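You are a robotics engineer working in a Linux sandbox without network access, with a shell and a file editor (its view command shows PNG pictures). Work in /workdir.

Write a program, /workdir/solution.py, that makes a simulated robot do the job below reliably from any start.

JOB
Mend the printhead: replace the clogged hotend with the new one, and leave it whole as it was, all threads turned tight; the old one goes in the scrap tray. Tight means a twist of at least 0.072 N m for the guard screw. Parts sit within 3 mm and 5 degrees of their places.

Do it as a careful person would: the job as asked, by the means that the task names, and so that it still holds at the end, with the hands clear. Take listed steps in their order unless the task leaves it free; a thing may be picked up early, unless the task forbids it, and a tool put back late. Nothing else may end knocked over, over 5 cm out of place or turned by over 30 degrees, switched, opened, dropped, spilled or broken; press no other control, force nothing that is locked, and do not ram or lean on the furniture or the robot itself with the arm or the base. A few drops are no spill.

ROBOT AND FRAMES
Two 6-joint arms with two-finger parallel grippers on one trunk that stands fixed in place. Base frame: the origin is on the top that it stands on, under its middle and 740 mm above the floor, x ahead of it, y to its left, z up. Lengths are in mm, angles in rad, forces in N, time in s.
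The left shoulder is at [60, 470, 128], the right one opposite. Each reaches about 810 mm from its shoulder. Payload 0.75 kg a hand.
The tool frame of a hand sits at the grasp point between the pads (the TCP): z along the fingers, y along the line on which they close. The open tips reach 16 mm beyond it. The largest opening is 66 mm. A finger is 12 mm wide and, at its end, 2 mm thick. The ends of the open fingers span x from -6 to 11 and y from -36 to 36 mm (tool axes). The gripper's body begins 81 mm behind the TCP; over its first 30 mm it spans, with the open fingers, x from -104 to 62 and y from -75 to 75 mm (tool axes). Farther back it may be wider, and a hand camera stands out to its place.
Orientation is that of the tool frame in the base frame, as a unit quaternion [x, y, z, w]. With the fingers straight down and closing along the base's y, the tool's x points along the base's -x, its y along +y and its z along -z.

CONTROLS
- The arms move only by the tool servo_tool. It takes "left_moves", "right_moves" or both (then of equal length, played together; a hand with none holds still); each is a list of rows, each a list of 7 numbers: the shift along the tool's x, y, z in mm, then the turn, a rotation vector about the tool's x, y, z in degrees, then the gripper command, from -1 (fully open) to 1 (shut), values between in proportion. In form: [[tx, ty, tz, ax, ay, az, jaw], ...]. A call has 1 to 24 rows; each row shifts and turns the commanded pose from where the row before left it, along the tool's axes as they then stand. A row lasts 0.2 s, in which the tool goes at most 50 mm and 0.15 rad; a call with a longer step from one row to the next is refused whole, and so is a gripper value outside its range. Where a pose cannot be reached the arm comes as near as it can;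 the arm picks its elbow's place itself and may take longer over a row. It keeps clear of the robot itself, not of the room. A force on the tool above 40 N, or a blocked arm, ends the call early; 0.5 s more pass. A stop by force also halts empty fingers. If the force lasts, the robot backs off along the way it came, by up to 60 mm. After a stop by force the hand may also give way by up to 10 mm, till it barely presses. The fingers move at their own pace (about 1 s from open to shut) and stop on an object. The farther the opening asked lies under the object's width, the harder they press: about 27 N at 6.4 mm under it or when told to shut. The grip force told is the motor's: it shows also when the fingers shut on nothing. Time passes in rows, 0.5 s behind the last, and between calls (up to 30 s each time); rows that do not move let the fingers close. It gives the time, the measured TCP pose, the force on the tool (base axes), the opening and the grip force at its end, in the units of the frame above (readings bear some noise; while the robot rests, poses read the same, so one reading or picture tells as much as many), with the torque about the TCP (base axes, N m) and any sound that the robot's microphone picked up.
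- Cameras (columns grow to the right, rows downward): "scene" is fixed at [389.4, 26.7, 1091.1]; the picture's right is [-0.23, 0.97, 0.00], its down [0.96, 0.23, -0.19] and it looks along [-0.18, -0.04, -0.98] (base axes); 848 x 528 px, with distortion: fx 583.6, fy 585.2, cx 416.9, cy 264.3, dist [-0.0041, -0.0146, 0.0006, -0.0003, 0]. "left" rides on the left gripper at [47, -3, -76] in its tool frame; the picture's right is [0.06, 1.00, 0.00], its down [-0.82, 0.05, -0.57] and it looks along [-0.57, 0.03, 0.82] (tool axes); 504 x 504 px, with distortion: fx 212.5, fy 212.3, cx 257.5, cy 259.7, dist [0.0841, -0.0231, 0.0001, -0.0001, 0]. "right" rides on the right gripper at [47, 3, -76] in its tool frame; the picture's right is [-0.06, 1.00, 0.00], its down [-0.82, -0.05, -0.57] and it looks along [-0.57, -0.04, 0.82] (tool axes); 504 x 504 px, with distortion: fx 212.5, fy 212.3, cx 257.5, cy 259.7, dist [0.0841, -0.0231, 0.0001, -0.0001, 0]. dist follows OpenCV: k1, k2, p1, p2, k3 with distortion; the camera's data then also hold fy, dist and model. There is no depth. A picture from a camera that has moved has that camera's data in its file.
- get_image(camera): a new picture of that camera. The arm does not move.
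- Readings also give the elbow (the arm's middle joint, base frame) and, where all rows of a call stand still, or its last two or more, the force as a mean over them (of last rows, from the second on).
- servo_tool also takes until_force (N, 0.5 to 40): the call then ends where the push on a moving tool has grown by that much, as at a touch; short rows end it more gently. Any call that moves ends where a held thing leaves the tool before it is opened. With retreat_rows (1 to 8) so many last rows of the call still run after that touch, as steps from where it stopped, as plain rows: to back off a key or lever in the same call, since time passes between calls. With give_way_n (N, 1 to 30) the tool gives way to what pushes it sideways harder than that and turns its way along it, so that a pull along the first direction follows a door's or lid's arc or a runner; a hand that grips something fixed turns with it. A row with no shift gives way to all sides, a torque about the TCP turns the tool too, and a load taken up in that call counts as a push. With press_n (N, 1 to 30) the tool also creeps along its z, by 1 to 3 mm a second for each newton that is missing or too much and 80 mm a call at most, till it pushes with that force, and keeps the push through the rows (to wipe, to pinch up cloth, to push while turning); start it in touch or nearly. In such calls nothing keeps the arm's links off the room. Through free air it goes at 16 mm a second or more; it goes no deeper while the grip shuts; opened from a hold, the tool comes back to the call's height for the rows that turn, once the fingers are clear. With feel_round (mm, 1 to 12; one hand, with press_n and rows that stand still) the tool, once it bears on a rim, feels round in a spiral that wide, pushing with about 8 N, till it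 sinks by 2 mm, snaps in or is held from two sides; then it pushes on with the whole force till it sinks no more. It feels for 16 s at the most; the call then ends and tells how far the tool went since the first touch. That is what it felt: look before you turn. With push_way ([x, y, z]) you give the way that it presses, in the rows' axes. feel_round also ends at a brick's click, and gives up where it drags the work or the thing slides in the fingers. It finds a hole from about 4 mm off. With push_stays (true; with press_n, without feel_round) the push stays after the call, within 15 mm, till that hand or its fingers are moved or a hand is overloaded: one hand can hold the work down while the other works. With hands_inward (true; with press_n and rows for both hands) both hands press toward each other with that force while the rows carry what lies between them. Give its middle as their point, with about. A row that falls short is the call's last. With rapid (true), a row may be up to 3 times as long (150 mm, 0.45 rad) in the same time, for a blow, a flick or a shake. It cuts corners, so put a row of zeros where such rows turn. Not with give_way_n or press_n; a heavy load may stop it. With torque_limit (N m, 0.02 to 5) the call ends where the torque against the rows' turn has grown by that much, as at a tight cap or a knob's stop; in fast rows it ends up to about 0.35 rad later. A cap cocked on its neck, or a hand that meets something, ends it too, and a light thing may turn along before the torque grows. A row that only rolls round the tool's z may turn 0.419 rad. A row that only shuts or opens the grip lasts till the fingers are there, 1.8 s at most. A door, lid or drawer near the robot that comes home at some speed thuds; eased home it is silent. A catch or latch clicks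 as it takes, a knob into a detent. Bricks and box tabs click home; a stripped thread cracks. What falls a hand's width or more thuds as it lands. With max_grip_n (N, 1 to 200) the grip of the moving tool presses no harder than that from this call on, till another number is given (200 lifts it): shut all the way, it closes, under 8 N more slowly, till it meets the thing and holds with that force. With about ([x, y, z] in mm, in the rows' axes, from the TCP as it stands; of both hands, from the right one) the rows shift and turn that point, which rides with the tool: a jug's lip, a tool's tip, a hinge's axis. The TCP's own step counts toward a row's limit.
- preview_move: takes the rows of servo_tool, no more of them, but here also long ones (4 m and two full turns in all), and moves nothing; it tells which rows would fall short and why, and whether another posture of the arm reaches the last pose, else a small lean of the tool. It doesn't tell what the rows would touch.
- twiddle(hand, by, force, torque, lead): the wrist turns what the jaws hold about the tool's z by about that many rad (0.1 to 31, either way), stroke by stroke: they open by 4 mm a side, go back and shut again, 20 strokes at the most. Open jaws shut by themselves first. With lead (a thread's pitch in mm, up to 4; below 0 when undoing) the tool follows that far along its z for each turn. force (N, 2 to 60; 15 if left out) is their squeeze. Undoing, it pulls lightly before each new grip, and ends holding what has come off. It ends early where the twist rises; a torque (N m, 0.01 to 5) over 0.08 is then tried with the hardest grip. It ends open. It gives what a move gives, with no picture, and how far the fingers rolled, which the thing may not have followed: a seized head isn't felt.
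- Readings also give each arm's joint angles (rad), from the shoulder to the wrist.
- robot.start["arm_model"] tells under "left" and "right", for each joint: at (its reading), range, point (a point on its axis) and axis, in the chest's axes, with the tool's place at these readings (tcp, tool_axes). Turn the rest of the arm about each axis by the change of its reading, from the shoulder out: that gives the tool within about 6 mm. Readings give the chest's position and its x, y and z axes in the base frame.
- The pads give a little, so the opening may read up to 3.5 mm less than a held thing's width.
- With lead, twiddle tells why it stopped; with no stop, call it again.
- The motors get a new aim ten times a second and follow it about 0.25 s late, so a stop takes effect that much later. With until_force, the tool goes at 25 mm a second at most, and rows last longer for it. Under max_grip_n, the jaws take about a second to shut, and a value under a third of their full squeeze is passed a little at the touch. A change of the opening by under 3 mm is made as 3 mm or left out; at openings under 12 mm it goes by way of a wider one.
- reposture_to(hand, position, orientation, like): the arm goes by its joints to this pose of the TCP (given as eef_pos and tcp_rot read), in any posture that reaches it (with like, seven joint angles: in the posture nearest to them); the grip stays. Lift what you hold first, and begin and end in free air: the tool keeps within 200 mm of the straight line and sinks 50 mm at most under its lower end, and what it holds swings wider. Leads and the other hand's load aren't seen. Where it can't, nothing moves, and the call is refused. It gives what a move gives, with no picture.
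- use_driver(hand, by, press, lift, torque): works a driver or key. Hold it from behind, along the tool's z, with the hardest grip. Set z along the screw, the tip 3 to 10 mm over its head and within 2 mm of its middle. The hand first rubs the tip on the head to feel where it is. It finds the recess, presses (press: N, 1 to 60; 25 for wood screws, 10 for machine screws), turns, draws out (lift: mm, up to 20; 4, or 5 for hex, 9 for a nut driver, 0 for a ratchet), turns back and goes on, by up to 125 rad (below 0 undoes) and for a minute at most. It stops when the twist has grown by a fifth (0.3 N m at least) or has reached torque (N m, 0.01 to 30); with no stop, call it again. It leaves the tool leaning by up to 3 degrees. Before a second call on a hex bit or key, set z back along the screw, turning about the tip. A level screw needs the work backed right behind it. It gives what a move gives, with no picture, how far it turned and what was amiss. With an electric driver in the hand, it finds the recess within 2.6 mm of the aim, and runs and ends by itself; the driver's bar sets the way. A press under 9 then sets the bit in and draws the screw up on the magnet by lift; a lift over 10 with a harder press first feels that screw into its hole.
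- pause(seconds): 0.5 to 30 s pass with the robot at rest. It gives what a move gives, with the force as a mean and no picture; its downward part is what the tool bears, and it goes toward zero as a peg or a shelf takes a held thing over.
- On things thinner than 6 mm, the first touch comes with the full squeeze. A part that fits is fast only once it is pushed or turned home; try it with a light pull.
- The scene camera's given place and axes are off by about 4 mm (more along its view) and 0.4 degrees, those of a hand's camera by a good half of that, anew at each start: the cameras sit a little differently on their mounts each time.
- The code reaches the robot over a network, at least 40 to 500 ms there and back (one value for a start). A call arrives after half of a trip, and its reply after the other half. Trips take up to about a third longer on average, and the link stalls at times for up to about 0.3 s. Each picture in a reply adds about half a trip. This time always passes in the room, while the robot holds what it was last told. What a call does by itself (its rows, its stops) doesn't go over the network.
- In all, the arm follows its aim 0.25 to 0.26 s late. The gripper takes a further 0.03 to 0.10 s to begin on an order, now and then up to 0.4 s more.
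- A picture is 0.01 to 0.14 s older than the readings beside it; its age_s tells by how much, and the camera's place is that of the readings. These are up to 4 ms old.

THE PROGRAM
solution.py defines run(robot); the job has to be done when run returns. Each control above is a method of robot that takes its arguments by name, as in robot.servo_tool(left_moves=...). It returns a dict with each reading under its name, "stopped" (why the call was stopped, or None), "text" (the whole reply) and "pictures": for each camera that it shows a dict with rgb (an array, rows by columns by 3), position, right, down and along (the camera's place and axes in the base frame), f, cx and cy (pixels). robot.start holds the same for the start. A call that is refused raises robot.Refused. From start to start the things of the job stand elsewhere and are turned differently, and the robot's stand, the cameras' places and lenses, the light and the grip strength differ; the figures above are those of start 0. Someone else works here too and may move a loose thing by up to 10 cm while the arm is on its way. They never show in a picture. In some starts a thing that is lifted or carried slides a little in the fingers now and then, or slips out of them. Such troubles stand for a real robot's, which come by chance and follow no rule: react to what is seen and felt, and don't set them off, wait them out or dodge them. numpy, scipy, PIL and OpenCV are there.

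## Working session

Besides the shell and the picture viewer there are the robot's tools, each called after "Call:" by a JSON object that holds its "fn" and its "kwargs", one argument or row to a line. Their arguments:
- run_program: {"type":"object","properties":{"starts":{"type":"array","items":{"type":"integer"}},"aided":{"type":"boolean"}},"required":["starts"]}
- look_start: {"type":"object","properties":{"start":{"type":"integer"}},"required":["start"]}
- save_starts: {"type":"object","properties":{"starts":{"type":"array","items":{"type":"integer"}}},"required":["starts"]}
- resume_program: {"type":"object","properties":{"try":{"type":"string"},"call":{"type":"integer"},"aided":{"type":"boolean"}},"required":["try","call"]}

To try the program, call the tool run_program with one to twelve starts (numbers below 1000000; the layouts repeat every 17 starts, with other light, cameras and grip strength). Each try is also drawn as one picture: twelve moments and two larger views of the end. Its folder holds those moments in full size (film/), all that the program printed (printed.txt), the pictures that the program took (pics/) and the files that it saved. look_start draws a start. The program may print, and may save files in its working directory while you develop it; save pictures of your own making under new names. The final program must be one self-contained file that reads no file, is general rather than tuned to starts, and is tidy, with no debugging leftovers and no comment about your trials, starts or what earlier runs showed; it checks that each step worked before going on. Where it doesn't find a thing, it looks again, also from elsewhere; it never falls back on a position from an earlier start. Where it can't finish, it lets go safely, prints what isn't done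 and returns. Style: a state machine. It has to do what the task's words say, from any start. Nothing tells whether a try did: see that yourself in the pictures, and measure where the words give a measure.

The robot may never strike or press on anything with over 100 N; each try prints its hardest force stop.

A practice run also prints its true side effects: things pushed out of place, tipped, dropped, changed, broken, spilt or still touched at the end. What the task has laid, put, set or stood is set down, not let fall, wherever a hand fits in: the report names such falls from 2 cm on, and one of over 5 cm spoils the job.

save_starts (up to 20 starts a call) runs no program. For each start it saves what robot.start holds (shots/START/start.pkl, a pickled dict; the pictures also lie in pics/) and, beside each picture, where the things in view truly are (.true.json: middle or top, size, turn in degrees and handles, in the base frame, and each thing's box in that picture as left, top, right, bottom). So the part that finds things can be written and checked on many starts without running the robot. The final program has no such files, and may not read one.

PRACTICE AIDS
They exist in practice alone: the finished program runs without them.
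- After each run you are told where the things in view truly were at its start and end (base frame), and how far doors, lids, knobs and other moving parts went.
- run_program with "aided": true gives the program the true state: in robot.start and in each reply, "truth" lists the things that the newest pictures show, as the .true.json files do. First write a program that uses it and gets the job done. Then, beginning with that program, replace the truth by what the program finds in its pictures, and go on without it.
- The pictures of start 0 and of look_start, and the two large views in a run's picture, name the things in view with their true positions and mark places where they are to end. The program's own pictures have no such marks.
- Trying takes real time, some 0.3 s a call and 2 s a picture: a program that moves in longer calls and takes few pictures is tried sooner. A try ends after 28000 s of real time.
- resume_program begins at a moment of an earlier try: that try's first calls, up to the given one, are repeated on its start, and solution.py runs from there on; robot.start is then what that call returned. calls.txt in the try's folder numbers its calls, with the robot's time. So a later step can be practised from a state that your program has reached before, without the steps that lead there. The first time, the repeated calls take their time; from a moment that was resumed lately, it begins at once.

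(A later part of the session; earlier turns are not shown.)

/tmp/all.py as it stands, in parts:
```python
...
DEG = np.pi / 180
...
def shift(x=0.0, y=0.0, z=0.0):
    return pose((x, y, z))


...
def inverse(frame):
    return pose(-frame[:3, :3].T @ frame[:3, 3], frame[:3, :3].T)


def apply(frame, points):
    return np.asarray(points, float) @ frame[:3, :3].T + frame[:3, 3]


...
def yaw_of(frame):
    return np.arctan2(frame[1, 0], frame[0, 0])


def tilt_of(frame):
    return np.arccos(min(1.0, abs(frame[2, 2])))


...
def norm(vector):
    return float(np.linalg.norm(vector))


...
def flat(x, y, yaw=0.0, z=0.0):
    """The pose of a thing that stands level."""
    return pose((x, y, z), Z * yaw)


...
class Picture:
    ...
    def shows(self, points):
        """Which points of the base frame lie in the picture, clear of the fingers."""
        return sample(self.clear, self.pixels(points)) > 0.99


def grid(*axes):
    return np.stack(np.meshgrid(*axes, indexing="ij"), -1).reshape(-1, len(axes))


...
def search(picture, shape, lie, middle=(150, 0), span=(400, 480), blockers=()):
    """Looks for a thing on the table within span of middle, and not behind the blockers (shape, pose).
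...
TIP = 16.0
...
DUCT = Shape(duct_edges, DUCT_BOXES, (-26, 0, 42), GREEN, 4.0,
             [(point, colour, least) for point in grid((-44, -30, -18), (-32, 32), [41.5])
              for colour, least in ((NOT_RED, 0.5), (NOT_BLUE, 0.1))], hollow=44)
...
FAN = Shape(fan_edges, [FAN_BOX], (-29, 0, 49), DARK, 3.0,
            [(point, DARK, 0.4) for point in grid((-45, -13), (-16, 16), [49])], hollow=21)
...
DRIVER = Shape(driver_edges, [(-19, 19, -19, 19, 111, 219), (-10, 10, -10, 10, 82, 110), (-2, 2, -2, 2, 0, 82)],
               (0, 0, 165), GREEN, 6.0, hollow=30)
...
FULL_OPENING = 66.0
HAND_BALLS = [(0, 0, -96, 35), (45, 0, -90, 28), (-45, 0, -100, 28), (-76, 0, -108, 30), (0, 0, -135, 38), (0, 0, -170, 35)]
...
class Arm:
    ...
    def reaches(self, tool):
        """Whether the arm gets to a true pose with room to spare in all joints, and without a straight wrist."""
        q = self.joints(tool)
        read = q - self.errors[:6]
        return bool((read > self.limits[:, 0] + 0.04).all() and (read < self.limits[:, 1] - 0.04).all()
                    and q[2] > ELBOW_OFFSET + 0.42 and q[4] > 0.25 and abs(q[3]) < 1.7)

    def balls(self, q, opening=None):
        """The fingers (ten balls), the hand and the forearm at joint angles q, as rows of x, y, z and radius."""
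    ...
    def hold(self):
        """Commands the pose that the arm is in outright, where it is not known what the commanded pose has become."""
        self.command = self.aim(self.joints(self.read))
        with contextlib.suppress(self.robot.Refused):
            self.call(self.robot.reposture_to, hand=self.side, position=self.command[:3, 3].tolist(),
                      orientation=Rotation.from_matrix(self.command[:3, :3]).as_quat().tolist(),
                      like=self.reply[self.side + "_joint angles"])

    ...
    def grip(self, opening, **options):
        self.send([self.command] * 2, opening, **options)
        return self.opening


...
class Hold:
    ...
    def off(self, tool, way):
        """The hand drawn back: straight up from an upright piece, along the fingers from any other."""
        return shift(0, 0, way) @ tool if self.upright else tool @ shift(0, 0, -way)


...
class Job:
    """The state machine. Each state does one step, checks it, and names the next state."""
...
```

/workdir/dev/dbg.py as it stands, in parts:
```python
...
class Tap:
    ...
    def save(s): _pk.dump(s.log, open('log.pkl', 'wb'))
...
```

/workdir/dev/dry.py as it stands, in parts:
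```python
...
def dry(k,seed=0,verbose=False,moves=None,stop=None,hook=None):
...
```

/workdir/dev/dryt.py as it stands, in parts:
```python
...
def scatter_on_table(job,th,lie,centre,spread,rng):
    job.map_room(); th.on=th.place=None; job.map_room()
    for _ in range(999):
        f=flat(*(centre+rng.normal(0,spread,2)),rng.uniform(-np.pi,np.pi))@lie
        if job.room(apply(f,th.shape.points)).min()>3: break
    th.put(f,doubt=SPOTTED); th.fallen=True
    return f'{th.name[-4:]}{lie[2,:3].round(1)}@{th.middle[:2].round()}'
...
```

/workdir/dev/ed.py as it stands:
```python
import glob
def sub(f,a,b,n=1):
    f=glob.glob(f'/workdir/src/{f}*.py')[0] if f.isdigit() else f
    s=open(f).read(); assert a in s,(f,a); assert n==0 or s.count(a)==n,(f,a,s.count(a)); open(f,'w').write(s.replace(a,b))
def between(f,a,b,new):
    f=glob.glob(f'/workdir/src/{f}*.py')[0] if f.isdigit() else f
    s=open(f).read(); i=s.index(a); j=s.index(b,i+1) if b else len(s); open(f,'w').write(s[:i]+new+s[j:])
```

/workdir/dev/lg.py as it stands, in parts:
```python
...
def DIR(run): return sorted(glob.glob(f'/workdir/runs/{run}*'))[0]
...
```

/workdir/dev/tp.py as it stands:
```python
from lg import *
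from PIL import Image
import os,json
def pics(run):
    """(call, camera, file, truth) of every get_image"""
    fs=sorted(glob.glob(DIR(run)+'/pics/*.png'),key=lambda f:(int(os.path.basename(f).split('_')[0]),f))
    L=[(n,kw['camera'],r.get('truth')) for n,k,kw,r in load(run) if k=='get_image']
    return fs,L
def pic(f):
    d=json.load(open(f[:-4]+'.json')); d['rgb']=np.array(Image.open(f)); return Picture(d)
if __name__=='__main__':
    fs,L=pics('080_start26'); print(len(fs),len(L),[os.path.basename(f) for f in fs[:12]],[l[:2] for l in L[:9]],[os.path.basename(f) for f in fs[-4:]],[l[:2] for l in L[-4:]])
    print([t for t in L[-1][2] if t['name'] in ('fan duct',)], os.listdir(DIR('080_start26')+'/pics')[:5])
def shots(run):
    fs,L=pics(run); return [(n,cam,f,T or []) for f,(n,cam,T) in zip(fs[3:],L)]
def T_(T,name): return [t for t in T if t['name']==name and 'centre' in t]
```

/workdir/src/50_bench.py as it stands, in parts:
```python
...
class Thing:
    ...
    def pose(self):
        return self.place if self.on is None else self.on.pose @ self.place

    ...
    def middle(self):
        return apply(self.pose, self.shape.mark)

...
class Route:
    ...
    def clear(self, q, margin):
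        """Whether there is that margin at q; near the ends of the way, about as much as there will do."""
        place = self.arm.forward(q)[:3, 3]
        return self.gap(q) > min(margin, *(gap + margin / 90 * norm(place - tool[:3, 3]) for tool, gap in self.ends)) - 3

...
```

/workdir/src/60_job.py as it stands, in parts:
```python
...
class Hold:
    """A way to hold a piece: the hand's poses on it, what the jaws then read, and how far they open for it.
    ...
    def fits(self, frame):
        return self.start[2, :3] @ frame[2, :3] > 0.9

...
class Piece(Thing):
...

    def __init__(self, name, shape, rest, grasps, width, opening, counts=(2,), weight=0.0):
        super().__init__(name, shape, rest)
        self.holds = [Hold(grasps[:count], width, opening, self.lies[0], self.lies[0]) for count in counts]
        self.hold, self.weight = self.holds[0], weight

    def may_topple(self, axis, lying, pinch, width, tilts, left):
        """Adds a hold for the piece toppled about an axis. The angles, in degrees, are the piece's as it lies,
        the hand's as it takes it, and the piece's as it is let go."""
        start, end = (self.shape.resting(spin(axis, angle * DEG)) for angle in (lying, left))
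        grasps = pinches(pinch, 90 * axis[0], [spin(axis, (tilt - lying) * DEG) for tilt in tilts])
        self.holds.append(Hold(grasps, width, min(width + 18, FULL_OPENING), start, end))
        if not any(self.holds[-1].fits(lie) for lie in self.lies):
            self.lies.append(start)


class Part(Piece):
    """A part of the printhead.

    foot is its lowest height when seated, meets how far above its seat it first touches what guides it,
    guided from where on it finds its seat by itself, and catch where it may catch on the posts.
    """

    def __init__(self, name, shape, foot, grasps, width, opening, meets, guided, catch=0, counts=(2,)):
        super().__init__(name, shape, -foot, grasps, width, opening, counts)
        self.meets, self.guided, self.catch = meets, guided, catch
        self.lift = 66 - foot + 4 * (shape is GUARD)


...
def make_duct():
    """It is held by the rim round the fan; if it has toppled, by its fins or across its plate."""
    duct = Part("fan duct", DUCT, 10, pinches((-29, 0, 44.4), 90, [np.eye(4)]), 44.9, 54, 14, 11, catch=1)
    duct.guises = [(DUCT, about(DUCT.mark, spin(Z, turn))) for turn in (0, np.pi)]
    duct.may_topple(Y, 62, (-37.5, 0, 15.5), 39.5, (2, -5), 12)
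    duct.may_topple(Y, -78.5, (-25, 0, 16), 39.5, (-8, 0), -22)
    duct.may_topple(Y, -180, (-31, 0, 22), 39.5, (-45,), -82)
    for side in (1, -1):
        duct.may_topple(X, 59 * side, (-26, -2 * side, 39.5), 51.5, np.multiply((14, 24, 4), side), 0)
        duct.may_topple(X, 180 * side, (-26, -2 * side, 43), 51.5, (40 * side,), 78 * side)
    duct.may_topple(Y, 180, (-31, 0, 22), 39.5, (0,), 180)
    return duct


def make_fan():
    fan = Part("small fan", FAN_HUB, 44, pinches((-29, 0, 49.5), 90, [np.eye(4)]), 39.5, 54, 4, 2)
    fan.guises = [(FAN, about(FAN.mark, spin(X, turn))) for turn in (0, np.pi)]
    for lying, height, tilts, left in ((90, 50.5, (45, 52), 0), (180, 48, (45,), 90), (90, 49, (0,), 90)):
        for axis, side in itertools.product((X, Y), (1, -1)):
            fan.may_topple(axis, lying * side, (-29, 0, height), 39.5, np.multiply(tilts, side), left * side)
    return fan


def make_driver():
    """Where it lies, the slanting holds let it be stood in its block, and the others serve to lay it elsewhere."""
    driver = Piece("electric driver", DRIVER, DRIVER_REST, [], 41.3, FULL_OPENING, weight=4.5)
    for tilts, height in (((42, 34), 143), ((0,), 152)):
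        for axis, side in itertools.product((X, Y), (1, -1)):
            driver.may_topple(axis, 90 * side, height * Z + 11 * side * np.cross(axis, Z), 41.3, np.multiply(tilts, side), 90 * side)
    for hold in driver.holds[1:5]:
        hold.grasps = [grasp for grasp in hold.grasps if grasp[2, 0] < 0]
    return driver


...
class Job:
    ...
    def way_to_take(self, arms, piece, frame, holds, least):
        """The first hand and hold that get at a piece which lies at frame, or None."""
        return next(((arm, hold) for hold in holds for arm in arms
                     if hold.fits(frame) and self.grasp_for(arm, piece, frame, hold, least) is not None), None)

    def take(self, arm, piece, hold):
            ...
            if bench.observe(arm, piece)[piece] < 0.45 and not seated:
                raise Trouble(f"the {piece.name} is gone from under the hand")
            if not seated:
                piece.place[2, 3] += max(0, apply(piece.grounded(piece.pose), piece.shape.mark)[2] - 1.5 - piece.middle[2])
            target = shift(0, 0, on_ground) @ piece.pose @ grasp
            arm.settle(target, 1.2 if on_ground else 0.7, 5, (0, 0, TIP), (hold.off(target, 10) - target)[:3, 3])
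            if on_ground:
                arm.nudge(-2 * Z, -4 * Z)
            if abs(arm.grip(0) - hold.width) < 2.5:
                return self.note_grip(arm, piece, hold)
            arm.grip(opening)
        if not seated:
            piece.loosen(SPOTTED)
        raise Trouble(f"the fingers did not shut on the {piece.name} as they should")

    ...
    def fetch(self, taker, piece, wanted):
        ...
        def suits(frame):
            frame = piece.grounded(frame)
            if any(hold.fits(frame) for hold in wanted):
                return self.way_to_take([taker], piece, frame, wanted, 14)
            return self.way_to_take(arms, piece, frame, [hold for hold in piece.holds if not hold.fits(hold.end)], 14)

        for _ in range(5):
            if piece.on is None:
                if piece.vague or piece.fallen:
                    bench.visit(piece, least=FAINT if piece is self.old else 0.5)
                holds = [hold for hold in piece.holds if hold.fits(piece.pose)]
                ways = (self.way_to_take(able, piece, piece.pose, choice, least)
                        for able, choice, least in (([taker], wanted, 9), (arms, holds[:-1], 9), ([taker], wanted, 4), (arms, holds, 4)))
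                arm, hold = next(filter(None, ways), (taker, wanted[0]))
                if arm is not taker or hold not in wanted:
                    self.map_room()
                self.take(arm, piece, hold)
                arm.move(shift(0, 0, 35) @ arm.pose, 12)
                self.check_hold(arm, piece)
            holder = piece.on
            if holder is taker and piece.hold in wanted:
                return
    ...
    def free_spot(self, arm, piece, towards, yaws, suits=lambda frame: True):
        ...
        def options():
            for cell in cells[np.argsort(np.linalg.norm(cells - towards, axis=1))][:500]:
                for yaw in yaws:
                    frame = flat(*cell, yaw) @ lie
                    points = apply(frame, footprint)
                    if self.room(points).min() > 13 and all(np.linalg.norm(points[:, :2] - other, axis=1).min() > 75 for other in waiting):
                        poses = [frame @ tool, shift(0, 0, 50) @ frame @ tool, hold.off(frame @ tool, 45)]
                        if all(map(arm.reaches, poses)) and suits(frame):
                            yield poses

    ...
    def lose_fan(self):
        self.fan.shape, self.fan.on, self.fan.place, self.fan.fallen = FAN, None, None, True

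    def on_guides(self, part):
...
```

```bash
cd /workdir/dev; cat > /tmp/t.py <<'EOF'
from lg import *
from lg import _R
job=Job(_R); arm=job.near
def low(tool,op):
    half=op/2
    pairs=np.array([(2.5,half+2,10,6),(2,half+6,-8,12),(0,half+12,-35,17),(0,half+14,-62,22),(0,50,-96,28)]); hand=np.vstack([pairs,pairs*(1,-1,1,1),HAND_BALLS])
    z=apply(tool,hand[:,:3])[:,2]-hand[:,3]; return z[hand[:,3]>20].min(), z[0]
for p in (job.duct,job.fan,job.driver):
    for i,h in enumerate(p.holds[1:],1):
        if p is job.fan and i%4!=1 or p is job.driver and i%4!=1: continue
        print(p.name,i,h.start[2,:3].round(1),' | '.join('%.0f,%.0f t%.0f -> %.0f,%.0f t%.0f'%(*low(h.start@g,h.opening),tilt_of(h.start@g)/DEG,*low(h.end@g,h.opening),tilt_of(h.end@g)/DEG) for g in h.grasps))
print(arm.limits)
EOF
PYTHONPATH=$PYTHONPATH:/workdir/dev python3 /tmp/t.py
```

```text
fan duct 1 [-0.9  0.   0.5] 78,22 t2 -> 4,7 t48 | 78,22 t2 -> 22,9 t48 | 77,22 t5 -> -14,6 t55 | 78,22 t5 -> 9,8 t55
fan duct 2 [1.  0.  0.2] 76,22 t8 -> 25,12 t48 | 78,22 t8 -> 6,10 t48 | 78,22 t0 -> 10,12 t56 | 78,22 t0 -> -15,10 t56
fan duct 3 [ 0.  0. -1.] 23,19 t45 -> 21,17 t53 | 39,21 t45 -> -1,15 t53
fan duct 4 [0.  0.9 0.5] 84,30 t14 -> 47,29 t45 | 85,31 t14 -> 31,27 t45 | 79,30 t24 -> 65,29 t35 | 82,31 t24 -> 55,28 t35 | 86,31 t4 -> 29,28 t55 | 87,31 t4 -> 5,26 t55
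fan duct 5 [ 0.  0. -1.] 14,-2 t40 -> 21,34 t62 | 27,-0 t40 -> -6,32 t62
fan duct 6 [ 0.  -0.9  0.5] 85,31 t14 -> 31,27 t45 | 84,30 t14 -> 47,29 t45 | 82,31 t24 -> 55,28 t35 | 79,30 t24 -> 65,29 t35 | 87,31 t4 -> 5,26 t55 | 86,31 t4 -> 29,28 t55
fan duct 7 [ 0. -0. -1.] 27,-0 t40 -> -6,32 t62 | 14,-2 t40 -> 21,34 t62
fan duct 8 [-0.  0. -1.] 78,22 t0 -> 78,22 t0 | 78,22 t0 -> 78,22 t0
small fan 1 [0. 1. 0.] 21,17 t45 -> 24,6 t45 | 38,19 t45 -> 8,4 t45 | 3,17 t52 -> 37,6 t38 | 25,19 t52 -> 25,4 t38
small fan 5 [ 0.  0. -1.] 6,2 t45 -> 38,19 t45 | 23,4 t45 -> 21,17 t45
small fan 9 [0. 1. 0.] 76,20 t0 -> 76,20 t0 | 76,20 t0 -> 76,20 t0
electric driver 1 [0. 1. 0.] 17,6 t42 -> 17,6 t42 | 36,6 t34 -> 36,6 t34
electric driver 5 [0. 1. 0.] 64,8 t0 -> 64,8 t0 | 64,8 t0 -> 64,8 t0
[[-3.05  3.05]
 [-1.82  1.22]
 [ 0.03  3.11]
 [-3.05  3.05]
 [-1.83  2.2 ]
 [-3.05  3.05]]
```

```bash
cd /workdir/dev; cat > /tmp/e3.py <<'EOF'
import sys; sys.path.insert(0,'/workdir/dev')
from ed import *
sub('60','''        self.holds.append(Hold(grasps, width, min''','''        balls = np.array(HAND_BALLS)
        grasps = [grasp for grasp in grasps
                  if all((apply(lie @ grasp, balls[:, :3])[:, 2] - balls[:, 3]).min() > 12 for lie in (start, end))]
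        self.holds.append(Hold(grasps, width, min''')
sub('60','39.5, (2, -5), 12)','39.5, (2,), 12)')
sub('60','39.5, (-8, 0), -22)','39.5, (-8,), -22)')
sub('60','((90, 50.5, (45, 52), 0), (180, 48, (45,), 90), (90, 49, (0,), 90))','((90, 50.5, (45, 52), 0), (180, 48, (45,), 90), (90, 49, (0,), 90))')
sub('60','''    duct.may_topple(Y, 180, (-31, 0, 22), 39.5, (0,), 180)
''','''    duct.may_topple(Y, 180, (-31, 0, 22), 39.5, (0,), 180)
''')
EOF
python3 /tmp/e3.py; (timeout 550 python3 dryt.py duct "range(17)" "[1]" > /tmp/a.txt 2>&1 &  timeout 550 python3 dryt.py fan "range(17)" "[1]" > /tmp/b.txt 2>&1; wait); cat /tmp/a.txt /tmp/b.txt
```

```text
0 1 duct[1.  0.  0.2]@[  79. -307.] FAIL duct_on: the right hand cannot get at the fan duct duct_on>install>fetch>take 4cpu
1 1 duct[ 0.  0. -1.]@[  5. 177.] ok 11cpu l:n duct8 r:n duct3 r:n duct2
2 1 duct[0.  0.9 0.5]@[222. 235.] ok 5cpu l:n duct4
3 1 duct[ 0.  -0.9  0.5]@[  -3. -218.] ok 5cpu r:n duct6
4 1 duct[-0.9  0.   0.5]@[-21. 147.] FAIL duct_on: no room on the table for the fan duct duct_on>install>fetch>free_spot 8cpu l:n duct1
5 1 duct[1.  0.  0.2]@[219. 186.] ok 7cpu l:n duct2
6 1 duct[ 0.  0. -1.]@[  6. 124.] ok 9cpu l:n duct5 l:n duct4
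7 1 duct[0.  0.9 0.5]@[229. 274.] ok 4cpu l:n duct4
8 1 duct[ 0.  -0.9  0.5]@[ -7. 181.] ok 4cpu l:n duct6
9 1 duct[-0.9  0.   0.5]@[231. 187.] ok 12cpu l:n duct1
10 1 duct[1.  0.  0.2]@[217. 192.] ok 8cpu l:n duct2
11 1 duct[ 0.  0. -1.]@[-23. 104.] FAIL duct_on: the left hand has no clear way duct_on>install>travel 9cpu l:n duct7 l:n duct6
12 1 duct[0.  0.9 0.5]@[ 59. 227.] ok 5cpu l:n duct4
13 1 duct[ 0.  -0.9  0.5]@[306. 160.] ok 5cpu l:n duct6
14 1 duct[-0.9  0.   0.5]@[234. 191.] ok 6cpu l:n duct1
15 1 duct[1.  0.  0.2]@[215. 218.] ok 6cpu l:n duct2
16 1 duct[ 0.  0. -1.]@[  3. 187.] ok 9cpu l:n duct3 l:n duct2
14 17
0 1  fan[ 0.  0. -1.]@[192.  -8.] ok 14cpu l:ll fan6 r:ll fan2
1 1  fan[0. 1. 0.]@[ 80. -18.] ok 8cpu l:ll fan1
2 1  fan[ 0.  0. -1.]@[234. 227.] ok 13cpu l:ll fan5 l:ll fan1
3 1  fan[0. 1. 0.]@[ 205. -120.] ok 9cpu r:ll fan1
4 1  fan[ 0.  0. -1.]@[ 21. 302.] FAIL fan_on: the left hand has no clear way fan_on>install>travel 13cpu l:ll fan5 l:ll fan1
5 1  fan[0. 1. 0.]@[180.  -3.] ok 7cpu l:ll fan9 r:ll fan1
6 1  fan[ 0.  0. -1.]@[207. -31.] ok 13cpu l:ll fan6 l:ll fan2
7 1  fan[0. 1. 0.]@[216. -53.] ok 6cpu l:ll fan9 r:ll fan1
8 1  fan[ 0.  0. -1.]@[  6. 109.] ok 10cpu l:ll fan7 l:ll fan3
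9 1  fan[0. 1. 0.]@[215. 176.] ok 13cpu l:ll fan1
10 1  fan[ 0.  0. -1.]@[ 66. 165.] ok 13cpu l:ll fan5 l:ll fan1
11 1  fan[0. 1. 0.]@[154. -26.] FAIL fan_on: the left hand has no clear way fan_on>install>travel 8cpu l:ll fan9 l:ll fan1
12 1  fan[ 0.  0. -1.]@[342. 147.] FAIL fan_on: the left hand cannot get at the small fan fan_on>install>fetch>take 4cpu
13 1  fan[0. 1. 0.]@[305. 110.] ok 7cpu l:ll fan9 r:ll fan1
14 1  fan[ 0.  0. -1.]@[299. -47.] ok 12cpu l:ll fan6 r:ll fan2
15 1  fan[0. 1. 0.]@[ 9. 74.] FAIL fan_on: the left hand cannot get at the small fan fan_on>install>fetch>take 4cpu
16 1  fan[ 0.  0. -1.]@[ 22. 118.] ok 12cpu l:ll fan6 l:ll fan2
13 17
```

```bash
cd /workdir/dev; cat > /tmp/e3.py <<'EOF'
import sys; sys.path.insert(0,'/workdir/dev')
from ed import *
sub('60','(90, 49, (0,), 90)):','(90, 49, (0,), 90), (180, 49, (0,), 180)):')
sub('60','width, opening, counts=(2,), weight=0.0):','width, opening, counts, weight=0.0):')
sub('60','catch=0, counts=(2,)):','catch=0, counts=(2, 2)):')
sub('60','41.3, FULL_OPENING, weight=4.5)','41.3, FULL_OPENING, [0], weight=4.5)')
sub('60','''    guided from where on it finds its seat by itself, and catch where it may catch on the posts.
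''','''    guided from where on it finds its seat by itself, and catch where it may catch on the posts.
    Its first hold is the one for putting it in: once it is off, only the grasp that took it off.
''')
sub('60','''            if abs(arm.grip(0) - hold.width) < 2.5:
                return''','''            if abs(arm.grip(0) - hold.width) < 2.5:
                if seated:
                    hold.grasps = [grasp]
                return''')
sub('60','''        self.fan.shape, self.fan.on, self.fan.place, self.fan.fallen = FAN, None, None, True
''','''        fan = self.fan
        fan.shape, fan.on, fan.place, fan.fallen = FAN, None, None, True
        fan.holds[0].grasps = [shift(0, 0, 5) @ grasp for grasp in self.duct.holds[0].grasps]
''')
EOF
python3 /tmp/e3.py; cat > /tmp/t.py <<'EOF'
import sys; sys.argv=['x','driver','[]','[]']
from dryt import *
for k in (4,6,9,13,14,16):
    rng=np.random.default_rng(100+k); done=[]
    def hook(job,state):
        if not done and state=='tighten':
            c=(job.block.pose[:2,3]+job.nest.middle[:2])/2; job.robot.notes.clear(); done.append(scatter_on_table(job,job.driver,job.driver.lies[1+(1+k)%4],c,60,rng))
    job,r,res=dry(k,1,hook=hook); print(k,res[:90],job.block.pose[:2,3],yaw_of(job.block.pose)/DEG,job.nest.middle, 'drv',job.driver.pose[:3,3],job.driver.pose[2,:3],yaw_of(job.driver.pose)/DEG)
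    if 'no room' in res:
        d=job.driver; arm=d.on; hold=d.hold; tool=inverse(d.place); lie=shift(*-apply(hold.end@tool,(0,0,TIP))[:2])@hold.end
        cells=grid(np.arange(-150,450,15),np.arange(-420,421,15)); cells=cells[job.room(cells)>14]; cnt=np.zeros(5,int)
        for cell in cells:
            for yaw in np.arange(8)*np.pi/4:
                f=flat(*cell,yaw)@lie; cnt[0]+=1
                if job.room(apply(f,d.shape.points)).min()<13: continue
                cnt[1]+=1
                if not all(arm.reaches(shift(0,0,z)@f@tool) for z in (0,50)): continue
                cnt[2]+=1
                if job.way_to_take([job.far],d,f,d.holds[1:5],4): cnt[3]+=1
                if job.way_to_take([job.far],d,f,d.holds[1:5],14): cnt[4]+=1; best=cell
        print('  ',arm.side,len(cells),cnt,best if cnt[4] else '')
EOF
PYTHONPATH=$PYTHONPATH:/workdir/dev python3 /tmp/t.py
```

```text
0 0
4 FAIL tighten: no room on the table for the electric driver tighten>work_screws>take_driver [ 197.13 -156.9 ] -1.8106735014004904 [ 89.51 175.22   0.  ] drv [-23.88  93.81  54.  ] [ 0. -1.  0.] -101.11936647084306
   left 908 [7264 1142   56    0    0] 
6 FAIL tighten: no room on the table for the electric driver tighten>work_screws>take_driver [ 149.91 -237.98] -3.8106735014004904 [139.84  75.39   0.  ] drv [314.44 -54.39  54.  ] [ 1. -0. -0.] 100.67356723299388
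   left 1029 [8232 1133  810    4    0] 
9 FAIL tighten: no room on the table for the electric driver tighten>work_screws>take_driver [ 192.42 -254.92] 2.1893264985995087 [189.84  75.55   0.  ] drv [ -47.55 -217.16   54.  ] [-1.  0.  0.] 90.77531371297657
   right 1058 [8464 1255  205   81   59] [ 420 -300]
13 FAIL tighten: the right hand cannot get at the electric driver tighten>work_screws>take_dr [ 183.75 -277.97] 1.1893264985995091 [189.84  75.55   0.  ] drv [ 346.33 -251.22   19.  ] [-1.  0.  0.] 128.24586010124472
14 FAIL tighten: no room on the table for the electric driver tighten>work_screws>take_driver [ 222.29 -314.53] -18.81067350140049 [189.84  75.55   0.  ] drv [ 305.71 -173.79   54.  ] [1. 0. 0.] -102.59530451377479
   right 1079 [8632 1053  101   34   18] [ 420 -240]
16 FAIL tighten: the right hand cannot get at the electric driver tighten>work_screws>take_dr [ 202.53 -243.61] 26.189326498599506 [139.68 125.39   0.  ] drv [206.49  43.9   19.  ] [ 0. -1.  0.] -171.71731350497063
```

```bash
cd /workdir/dev; cat > /tmp/e3.py <<'EOF'
import sys; sys.path.insert(0,'/workdir/dev')
from ed import *
sub('60','''            if any(hold.fits(frame) for hold in wanted):
                return self.way_to_take([taker], piece, frame, wanted, 14)
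            return self.way_to_take(arms, piece, frame, [hold for hold in piece.holds if not hold.fits(hold.end)], 14)
''','''            if not any(hold.fits(frame) for hold in wanted):
                return self.way_to_take(arms, piece, frame, [hold for hold in piece.holds if not hold.fits(hold.end)], 14)
            direct = piece.on is taker or piece.hold.upright
            return self.way_to_take([taker], piece, frame, wanted if direct else piece.holds, 14)
''')
sub('60','axis=1))][:500]:','axis=1))][:500 if hold.upright else None]:')
EOF
python3 /tmp/e3.py; (timeout 570 python3 dryt.py driver "range(17)" "[1]" > /tmp/a.txt 2>&1 &  timeout 570 python3 dryt.py duct "range(17)" "[2,3]" > /tmp/b.txt 2>&1; wait); grep -v " ok " /tmp/a.txt /tmp/b.txt
```

```text
/tmp/a.txt:0 1 iver[ 0. -1.  0.]@[141.  74.] FAIL tighten: the electric driver does not come to lie as it should tighten>work_screws>take_driver>fetch 6cpu r:driver6 r:driver6 r:driver6 r:driver6 r:driver6
/tmp/a.txt:3 1 iver[0. 1. 0.]@[141.  79.] FAIL tighten: the electric driver does not come to lie as it should tighten>work_screws>take_driver>fetch 7cpu r:driver5 r:driver5 r:driver5 r:driver5 r:driver5
/tmp/a.txt:4 1 iver[ 0. -1.  0.]@[138.  62.] FAIL tighten: the electric driver does not come to lie as it should tighten>work_screws>take_driver>fetch 15cpu l:driver6 l:driver6 l:driver6 l:driver6 l:driver6
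/tmp/a.txt:6 1 iver[1. 0. 0.]@[152. -26.] FAIL tighten: no room on the table for the electric driver tighten>work_screws>take_driver>fetch>free_spot 7cpu l:driver8
/tmp/a.txt:13 1 iver[-1.  0.  0.]@[ 244. -122.] FAIL tighten: the right hand cannot get at the electric driver tighten>work_screws>take_driver>fetch>take 4cpu r:driver1
/tmp/a.txt:15 1 iver[0. 1. 0.]@[215. -25.] FAIL tighten: no room on the table for the electric driver tighten>work_screws>take_driver>fetch>free_spot 7cpu l:driver5 l:driver5
/tmp/a.txt:16 1 iver[ 0. -1.  0.]@[ 230. -119.] FAIL tighten: the right hand cannot get at the electric driver tighten>work_screws>take_driver>fetch>take 3cpu r:driver1
/tmp/a.txt:10 17
/tmp/b.txt:0 2 duct[ 0.  0. -1.]@[  49. -298.] FAIL duct_on: the right hand cannot get at the fan duct duct_on>install>fetch>take 4cpu
/tmp/b.txt:4 2 duct[1.  0.  0.2]@[103. 277.] FAIL duct_on: the left hand cannot get at the fan duct duct_on>install>fetch>take 6cpu
/tmp/b.txt:4 3 duct[ 0.  0. -1.]@[116. 296.] FAIL duct_on: no room on the table for the fan duct duct_on>install>fetch>free_spot 15cpu l:n duct9 l:n duct4 r:n duct3
/tmp/b.txt:8 2 duct[-0.9  0.   0.5]@[ -6. 107.] FAIL duct_on: the left hand cannot get at the fan duct duct_on>install>fetch>take 4cpu
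/tmp/b.txt:30 34
```

```bash
cd /workdir/dev; cat > /tmp/e3.py <<'EOF'
import sys; sys.path.insert(0,'/workdir/dev')
from ed import *
sub('60','''                ways = (self.way_to_take(able, piece, piece.pose, choice, least)
                        for able, choice, least in (([taker], wanted, 9), (arms, holds[:-1], 9), ([taker], wanted, 4), (arms, holds, 4)))
''','''                detour = ([taker], holds, 9) if piece.toppled else (arms, holds[:-1], 9)
                ways = (self.way_to_take(able, piece, piece.pose, choice, least)
                        for able, choice, least in (([taker], wanted, 9), detour, ([taker], wanted, 4), (arms, holds, 4)))
''')
EOF
python3 /tmp/e3.py; (timeout 570 python3 dryt.py driver "range(17)" "[1]" > /tmp/a.txt 2>&1 &  timeout 570 python3 dryt.py driver "range(17)" "[2]" > /tmp/b.txt 2>&1; wait); grep -v " ok " /tmp/a.txt /tmp/b.txt | cut -c1-220
```

```text
/tmp/a.txt:6 1 iver[1. 0. 0.]@[152. -26.] FAIL tighten: no room on the table for the electric driver tighten>work_screws>take_driver>fetch>free_spot 7cpu l:driver8
/tmp/a.txt:13 1 iver[-1.  0.  0.]@[ 244. -122.] FAIL tighten: the right hand cannot get at the electric driver tighten>work_screws>take_driver>fetch>take 4cpu r:driver1
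/tmp/a.txt:16 1 iver[ 0. -1.  0.]@[ 230. -119.] FAIL tighten: the right hand cannot get at the electric driver tighten>work_screws>take_driver>fetch>take 3cpu r:driver1
/tmp/a.txt:14 17
/tmp/b.txt:4 2 iver[-1.  0.  0.]@[88. 30.] FAIL tighten: the right hand cannot get at the electric driver tighten>work_screws>take_driver>fetch>take 6cpu r:driver1
/tmp/b.txt:10 2 iver[0. 1. 0.]@[212. -45.] FAIL tighten: the right hand cannot get at the electric driver tighten>work_screws>take_driver>fetch>take 5cpu r:driver1
/tmp/b.txt:11 2 iver[ 0. -1.  0.]@[ 112. -131.] FAIL tighten: the right hand cannot get at the electric driver tighten>work_screws>take_driver>fetch>take 4cpu r:driver1
/tmp/b.txt:13 2 iver[1. 0. 0.]@[ 234. -109.] FAIL tighten: the right hand cannot get at the electric driver tighten>work_screws>take_driver>fetch>take 4cpu r:driver1
/tmp/b.txt:13 17
```

```bash
cd /workdir/dev; cat > /tmp/t.py <<'EOF'
from tp import *
from lg import _R
import time
job=Job(_R)
def test(run,th,name,shape,after,maxn=5,fallen=True):
    k=0
    for n,cam,f,T in shots(run):
        if n<after: continue
        t=T_(T,name)
        if not t: continue
        t=t[0]; p=pic(f); c=np.array(t['centre'])
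        if not p.shows(c[None])[0]: continue
        t0=time.time(); res=[]
        for lie in th.lies if fallen else th.lies[:1]:
            res+= [(s,fr) for s,fr in search(p,shape,lie,c[:2]+(30,-20),(150,150))[:1]]
        res.sort(key=lambda r:-r[0])
        print(run,n,cam,'d%.0f'%norm(p.camera[:3,3]-c),c,t.get('yaw'),t.get('tilt'),'|',*['%.2f %s e%.0f y%.0f;'%(s,fr[2,:3].round(1),norm(apply(fr,shape.mark)[:2]-c[:2]),yaw_of(fr)/DEG) for s,fr in res[:3]],'%.1fs'%(time.time()-t0))
        k+=1
        if k>=maxn: break
for run in ('080_start20','080_start26','080_start29'):
    print(run,[l[:70] for l in open(DIR(run)+'/trace.txt') if '##' in l][:9])
EOF
PYTHONPATH=$PYTHONPATH:/workdir/dev python3 /tmp/t.py; cp /tmp/t.py /workdir/dev/tsr.py
```

```text
080_start20 ['[248] ## Trouble: stopped in row 5 (right hand): the held thing left t', '[326] ## Trouble: the clogged hotend is not where it was\n', '[389] ## Trouble: stopped in row 1 (right hand): the held thing left t', '[448] ## Trouble: the new hotend does not sit right\n', '[527] ## Trouble: the new hotend does not sit right\n', '[674] ## Trouble: the new hotend does not find its seat\n', '[790] ## Trouble: the new hotend does not find its seat\n', '[915] ## Trouble: the new hotend does not find its seat\n', '[938] ## Not done: new_in, clamp_on, duct_on, guard_on, tighten, finis']
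080_start26 ['[221] ## Trouble: the fan duct has slipped from the fingers\n', '[257] ## Trouble: the fan duct is not to be seen\n', '[293] ## Trouble: the fan duct is not to be seen\n', '[482] ## Trouble: the fan duct is not where it was\n', '[518] ## Trouble: the fan duct is not to be seen\n', '[532] ## Trouble: the fan duct is not where it was\n', '[568] ## Trouble: the fan duct is not to be seen\n', '[582] ## Trouble: the fan duct is not where it was\n', '[618] ## Trouble: the fan duct is not to be seen\n']
080_start29 ['[183] ## Trouble: the driver does not find its hole\n', '[460] ## Trouble: the neck clamp is not where it was\n', '[740] ## Trouble: stopped in row 13 (right hand): the held thing left ', '[776] ## Trouble: the electric driver is not to be seen\n', '[812] ## Trouble: the electric driver is not to be seen\n', '[854] ## Trouble: the electric driver is not to be seen\n', '[890] ## Trouble: the electric driver is not to be seen\n', '[926] ## Trouble: the electric driver is not to be seen\n', '[962] ## Trouble: the electric driver is not to be seen\n']
```

```bash
cd /workdir/dev; sed -i '/^for run in/,$d' tsr.py; cat > /tmp/t.py <<'EOF'
from tsr import *
test('080_start26',job.duct,'fan duct',DUCT,222,7)
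test('080_start26',job.fan,'small fan',FAN,222,7)
test('080_start20',job.duct,'fan duct',DUCT,390,5)
for n,cam,f,T in shots('080_start29'):
    if n>741: print([(t['name'],t.get('centre'),t.get('yaw'),t.get('tilt')) for t in T if 'electric' in t['name']]); break
EOF
PYTHONPATH=$PYTHONPATH:/workdir/dev python3 /tmp/t.py; grep -n "Trouble" -B6 -A12 ../runs/080_start20/trace.txt | sed -n 38,75p | cut -c1-200
```

```text
080_start26 229 right d638 [283. 179.  18.] -64.0 62 | 0.79 [-0.9  0.   0.5] e48 y27; 0.65 [ 0.  -0.9  0.5] e40 y-56; 0.59 [-0.   0.9  0.5] e49 y121; 5.1s
080_start26 231 left d441 [283. 179.  18.] -64.0 62 | 0.50 [-0.9 -0.   0.5] e3 y22; 0.39 [1.  0.  0.2] e3 y-168; 0.33 [0.  0.9 0.5] e9 y37; 3.7s
080_start26 232 scene d914 [283. 179.  18.] -64.0 62 | 0.79 [-0.9 -0.   0.5] e5 y24; 0.52 [0.  0.9 0.5] e12 y119; 0.42 [ 1.  -0.   0.3] e3 y-158; 6.7s
080_start26 233 scene d914 [283. 179.  18.] -64.0 62 | 0.80 [-0.9 -0.   0.5] e5 y24; 0.50 [0.  0.9 0.5] e12 y119; 0.40 [ 1.  -0.   0.3] e3 y-157; 6.5s
080_start26 236 left d437 [283. 179.  18.] -64.0 62 | 0.46 [-0.9 -0.   0.5] e4 y23; 0.39 [1.  0.  0.2] e4 y-166; 0.32 [0.  0.9 0.5] e9 y37; 3.1s
080_start26 239 right d638 [283. 179.  18.] -64.0 62 | 0.76 [-0.9  0.   0.5] e47 y29; 0.64 [ 0.  -0.9  0.5] e38 y-65; 0.55 [-0.   0.9  0.5] e49 y120; 4.8s
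080_start26 242 left d396 [283. 179.  18.] -64.0 62 | 0.57 [-0.9 -0.   0.5] e6 y23; 0.52 [1.  0.  0.2] e4 y-166; 0.17 [ 0.  0. -1.] e10 y-153; 3.9s
080_start26 229 right d637 [194. 192.   5.] -93.0 0 | 1.00 [-0.  0.  1.] e53 y-1; 1.00 [-0. -0. -1.] e54 y-0; 0.67 [-0.  1.  0.] e44 y175; 3.1s
080_start26 231 left d423 [194. 192.   5.] -93.0 0 | 0.93 [ 0. -0.  1.] e7 y175; 0.91 [-0. -0. -1.] e7 y-5; 0.47 [-0.  1. -0.] e13 y28; 3.0s
080_start26 232 scene d877 [194. 192.   5.] -93.0 0 | 0.93 [-0.  0.  1.] e7 y-3; 0.90 [-0. -0. -1.] e6 y-3; 0.54 [-0.  1. -0.] e198 y107; 3.9s
080_start26 233 scene d877 [194. 192.   5.] -93.0 0 | 0.93 [-0.  0.  1.] e7 y-3; 0.90 [-0. -0. -1.] e6 y-3; 0.56 [-1. -0. -0.] e199 y-135; 3.9s
080_start26 236 left d419 [194. 192.   5.] -93.0 0 | 0.91 [0. 0. 1.] e7 y85; 0.87 [-0. -0. -1.] e7 y-95; 0.54 [ 1. -0. -0.] e11 y-122; 3.0s
080_start26 239 right d637 [194. 192.   5.] -93.0 0 | 1.00 [-0. -0. -1.] e55 y-0; 0.98 [-0.  0.  1.] e55 y-0; 0.66 [-0.  1.  0.] e44 y173; 3.9s
080_start26 242 left d409 [194. 192.   5.] -93.0 0 | 0.58 [-0.  1. -0.] e89 y100; 0.58 [-0. -1.  0.] e89 y100; 0.58 [ 1. -0.  0.] e89 y23; 3.3s
080_start20 397 left d545 [187. -89.  24.] 113.0 167 | 0.49 [-0.  0. -1.] e8 y21; 0.43 [-0.  -0.9  0.5] e16 y-169; 0.38 [-0.   0.8  0.5] e12 y27; 5.0s
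080_start20 399 right d451 [187. -89.  24.] 113.0 167 | 0.60 [ 0.  0. -1.] e23 y23; 0.50 [ 0.  -0.9  0.5] e29 y-14; 0.43 [-0.   0.9  0.5] e43 y176; 3.0s
080_start20 400 scene d1376 [187. -89.  24.] 113.0 167 | 0.77 [-0. -0. -1.] e14 y-160; 0.63 [0. 0. 1.] e5 y22; 0.51 [-0.9 -0.   0.5] e7 y18; 5.6s
080_start20 403 right d168 [187. -89.  24.] 113.0 167 | 0.09 [-0.  -0.9  0.5] e48 y180; 0.08 [-0.  0. -1.] e57 y138; 0.08 [ 1.  -0.   0.2] e39 y139; 3.9s
080_start20 406 right d154 [187. -89.  24.] 113.0 167 | 0.19 [-0.9  0.   0.5] e35 y-41; 0.11 [-0. -0.  1.] e9 y-155; 0.10 [ 0. -0. -1.] e69 y25; 4.6s
[('electric cross screwdriver shaft', [36.0, -109.0, 28.0], None, None)]
165-[337] spot new hotend (array([184., -15.]), -138)  est[208.    6.9  11. ] true[200.  10.  11.] y132.2/134.0 t0.0/0
166-[337] spot clogged hotend (array([97., 22.]), 135)  est[119.9  -0.1  11. ] true[113.   3.  11.] y45.2/46.0 t0.0/0
--
190-[374] spot new hotend (array([185., -13.]), -137)  est[208.1   8.6  11. ] true[200.  10.  11.] y133.0/134.0 t0.0/0
191-[377] obs r [-0.1 -0.1 -0.2 -0.1 -0.1  0. ] print:0.68 carri:0.64 hoten:0.75  est[208.9   8.4   8.5] true[200.  10.  11.] y134.3/134.0 t0.9/0 ('H', array([-153. , -142.9,   13.9]))
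192-[380] obs r [ 0.2  0.1  0.6 -0.1 -0.1 -0.1] print:0.73 carri:0.52 hoten:0.74  est[208.9   8.5   8.8] true[200.  10.  11.] y134.5/134.0 t1.0/0 ('H', array([-153. , -143.2,   14.3]))
193-[387] obs r - print:0.62 carri:0.83 hoten:0.00  est[207.7   5.9  40.5] true[211.  -4.  11.] y134.2/126.0 t0.6/85 ('H', array([-151.9, -140.5,   45.9]))
194-[387] obs r - print:0.62 carri:0.83 hoten:0.30  est[207.7   5.9  40.5] true[211.  -4.  11.] y134.2/126.0 t0.6/85 ('H', array([-151.8, -140.4,   45.8]))
195-[388] !! None stopped in row 1 (right hand): the held thing left the tool; the commanded pose is now the measured one
196:[389] ## Trouble: stopped in row 1 (right hand): the held thing left the tool; the commanded pose is now the measured one
197-=== recover call 389 t=690
198-[391] t=692 > back_off right
199-[392] t=694 > back_off left
200-[393] t=695 > look_round 
201-[400] spot tool block (array([-13., 269.]), 177)  est[-15.7 226.   36.6] true[-23. 228.  35.] y86.5/86.0 t0.3/0
202-[400] spot electric driver (array([-13., 269.]), 176) 
203-[400] spot scrap tray (array([188., 225.]), -90)  est[187.6 224.8  11.5] true[182. 225.  13.] y-180.0/90.0 t0.2/0
204-[400] spot fan guard (array([  64., -256.]), -180)  est[  89.9 -255.6    3.5] true[  82. -253.    3.] y90.1/90.0 t0.3/0
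205-[400] spot fan duct (array([178., -97.]), -161)  est[202.6 -88.7  19. ] true[187. -89.  24.] y109.1/113.0 t0.0/167
206-[400] spot neck clamp (array([ 180., -233.]), -91)  est[ 179.9 -225.6    5.6] true[ 172. -223.    5.] y179.5/179.0 t0.2/0
207-[400] spot new hotend (array([193., -24.]), -147)  est[219.4  -6.1  11. ] true[211.  -4.  11.] y123.4/126.0 t0.0/85
208-[400] spot clogged hotend (array([205., 251.]), 60)  est[188.9 223.4  15.4] true[182. 225.  15.] y-30.4/-30.0 t0.1/0
--
234-[441] obs r [ 0.   0.1 -0.   0.1 -0.   0. ] print:0.88 carri:0.87 hoten:0.52  est[ 104.3 -124.9   27.8] true[  94. -119.   23.] y100.4/-10.0 t3.2/91 ('H', array([-53.5,  -0. ,  31.9]))
235-   -> lower 2.7842420675179014
236-[441] t=776 > let_go right new hotend  carriage
237-[444] t=782 > check_seated new hotend
238-[446] obs r [-0.5  0.3 -0.2 -0.   0.  -0.1] print:0.88 carri:0.91 hoten:0.78  est[ 103.  -121.6   26.1] true[  94. -119.   23.] y89.1/0.0 t2.0/90 ('H', array([-52.3,  -0. ,  29.9]))
239-[448] obs r [ 0.  -0.1 -0.2  0.1  0.1  0. ] print:0.86 carri:0.91 hoten:0.71  est[ 103.1 -121.7   25.7] true[  94. -119.   23.] y89.2/0.0 t2.1/90 ('H', array([-52.7,  -0. ,  30.2]))
240:[448] ## Trouble: the new hotend does not sit right
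241-=== recover call 448 t=786
242-[450] t=789 > back_off right
243-[451] t=791 > back_off left
244-[452] t=792 > look_round 
245-[459] spot tool block (array([-13., 269.]), 177)  est[-15.7 226.   36.6] true[-23. 228.  35.] y86.5/86.0 t0.3/0
246-[459] spot electric driver (array([-13., 269.]), 176) 
247-[459] spot scrap tray (array([188., 225.]), -90)  est[187.6 224.8  11.5] true[182. 225.  13.] y-180.0/90.0 t0.2/0
248-[459] spot fan guard (array([  64., -256.]), -180)  est[  89.9 -255.6    3.5] true[  82. -253.    3.] y90.1/90.0 t0.3/0
```

```bash
cd /workdir/dev; cat > /tmp/t.py <<'EOF'
from tsr import *
from PIL import Image
k=0
for n,cam,f,T in shots('080_start29'):
    if n>741:
        p=pic(f); res=[]
        for lie in job.driver.lies: res+=search(p,DRIVER,lie,(100,-100),(150,150))[:1]
        res.sort(key=lambda r:-r[0]); print(n,cam,*['%.2f %s %s y%.0f;'%(s,fr[2,:3].round(1),fr[:3,3].round(),yaw_of(fr)/DEG) for s,fr in res[:3]]); k+=1
        if cam=='scene': Image.open(f).save('/tmp/v.png')
        if k>3: break
EOF
PYTHONPATH=$PYTHONPATH:/workdir/dev python3 /tmp/t.py; for r in 28 18 44; do grep -h "duct\b" ../runs/080_start$r/trace.txt | grep "spot\|##" | head -6 | cut -c1-150; echo; done; cat reobs.py
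```

```text
748 right 0.34 [0. 1. 0.] [  -5. -103.   17.] y125; 0.34 [-0. -1.  0.] [  -5. -103.   17.] y-55; 0.33 [-1.  0.  0.] [  -5. -104.   18.] y53;
750 left 0.42 [-0.  1. -0.] [   2. -134.   19.] y126; 0.42 [ 0. -1. -0.] [   2. -134.   19.] y-54; 0.40 [-1. -0.  0.] [   0. -135.   17.] y28;
751 scene 0.44 [ 1. -0.  0.] [  10. -144.   18.] y-126; 0.44 [-1.  0.  0.] [  10. -144.   18.] y54; 0.34 [0. 1. 0.] [  11. -146.   18.] y131;
752 scene 0.42 [-1.  0.  0.] [  10. -144.   19.] y115; 0.42 [ 1. -0.  0.] [  10. -144.   19.] y-65; 0.33 [0. 1. 0.] [  11. -146.   19.] y130;
[228] t=358 > free_spot left fan duct  
[350] spot fan duct (array([ 87., 230.]), 2)  est[ 61.  228.6  19. ] true[164. 195.  19.] y-87.8/-91.0 t0.0/0
[457] spot fan duct False 
[457] ## Trouble: the fan duct is not where it was
[468] spot fan duct (array([ 36., 228.]), -179)  est[ 62.1 228.7  19. ] true[164. 195.  19.] y91.5/-91.0 t0.0/0
[471] spot fan duct False 

[219] t=292 > free_spot left fan duct  
[406] spot fan duct (array([128., 211.]), 180)  est[154.1 210.5  19. ] true[160. 252.  19.] y89.6/-91.0 t0.0/0
[500] spot fan duct False 
[500] ## Trouble: the fan duct is not where it was
[511] spot fan duct False 
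[536] spot fan duct (array([127., 211.]), 178)  est[153.  209.5  19. ] true[160. 252.  19.] y87.6/-91.0 t0.0/0

[223] t=342 > free_spot left fan duct  
[315] spot fan duct (array([209., 188.]), 84)  est[206.4 162.1  19. ] true[195. 192.  19.] y-6.0/-91.0 t0.0/0
[495] spot fan duct False 
[495] ## Trouble: the fan duct is not where it was
[506] spot fan duct (array([220., 191.]), 0)  est[193.6 191.3  19. ] true[195. 192.  19.] y-90.1/-91.0 t0.0/0

import sys,glob,pickle; sys.path.insert(0,'/workdir/dev')
from lg import *
_J={}
def again(run,n):
    """job in the state before observation n, its arm, the picture"""
    folder=DIR(run) if not run.startswith('/') else run
    if folder not in _J:
        class R:
            start=pickle.load(open(folder+'/start.pkl','rb')); Refused=KeyError
        _J[folder]=Job(R)
    job=_J[folder]; p=snapload(folder+f'/o_{n}.pkl'); p.d=pickle.load(open(folder+f'/o_{n}.pkl','rb')); d=p.d['before']
    arms={a.side:a for a in job.arms}; th={t.name:t for t in job.bench.all}
    for a,v in zip(job.arms,d['arms']): a.__dict__.update(v)
    job.near=arms[d['near']]; job.far=job.near.other
    for k,v in d['things'].items():
        t=th[k]; t.place,t.doubt=v['place'],v['doubt']; t.on=v['on'] and (arms if v['on'][0]=='arm' else th)[v['on'][1]]
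    arm=arms[p.d['side']]; p.camera=arm.pose@arm.mount
    return job,arm,p,[th[s] for s in p.d['subjects']]
def obs_list(folder): return sorted(int(f.split('o_')[-1][:-4]) for f in glob.glob(folder+'/o_*.pkl'))
def truth(p,name): return [t for t in p.truth if t['name']==name]
```

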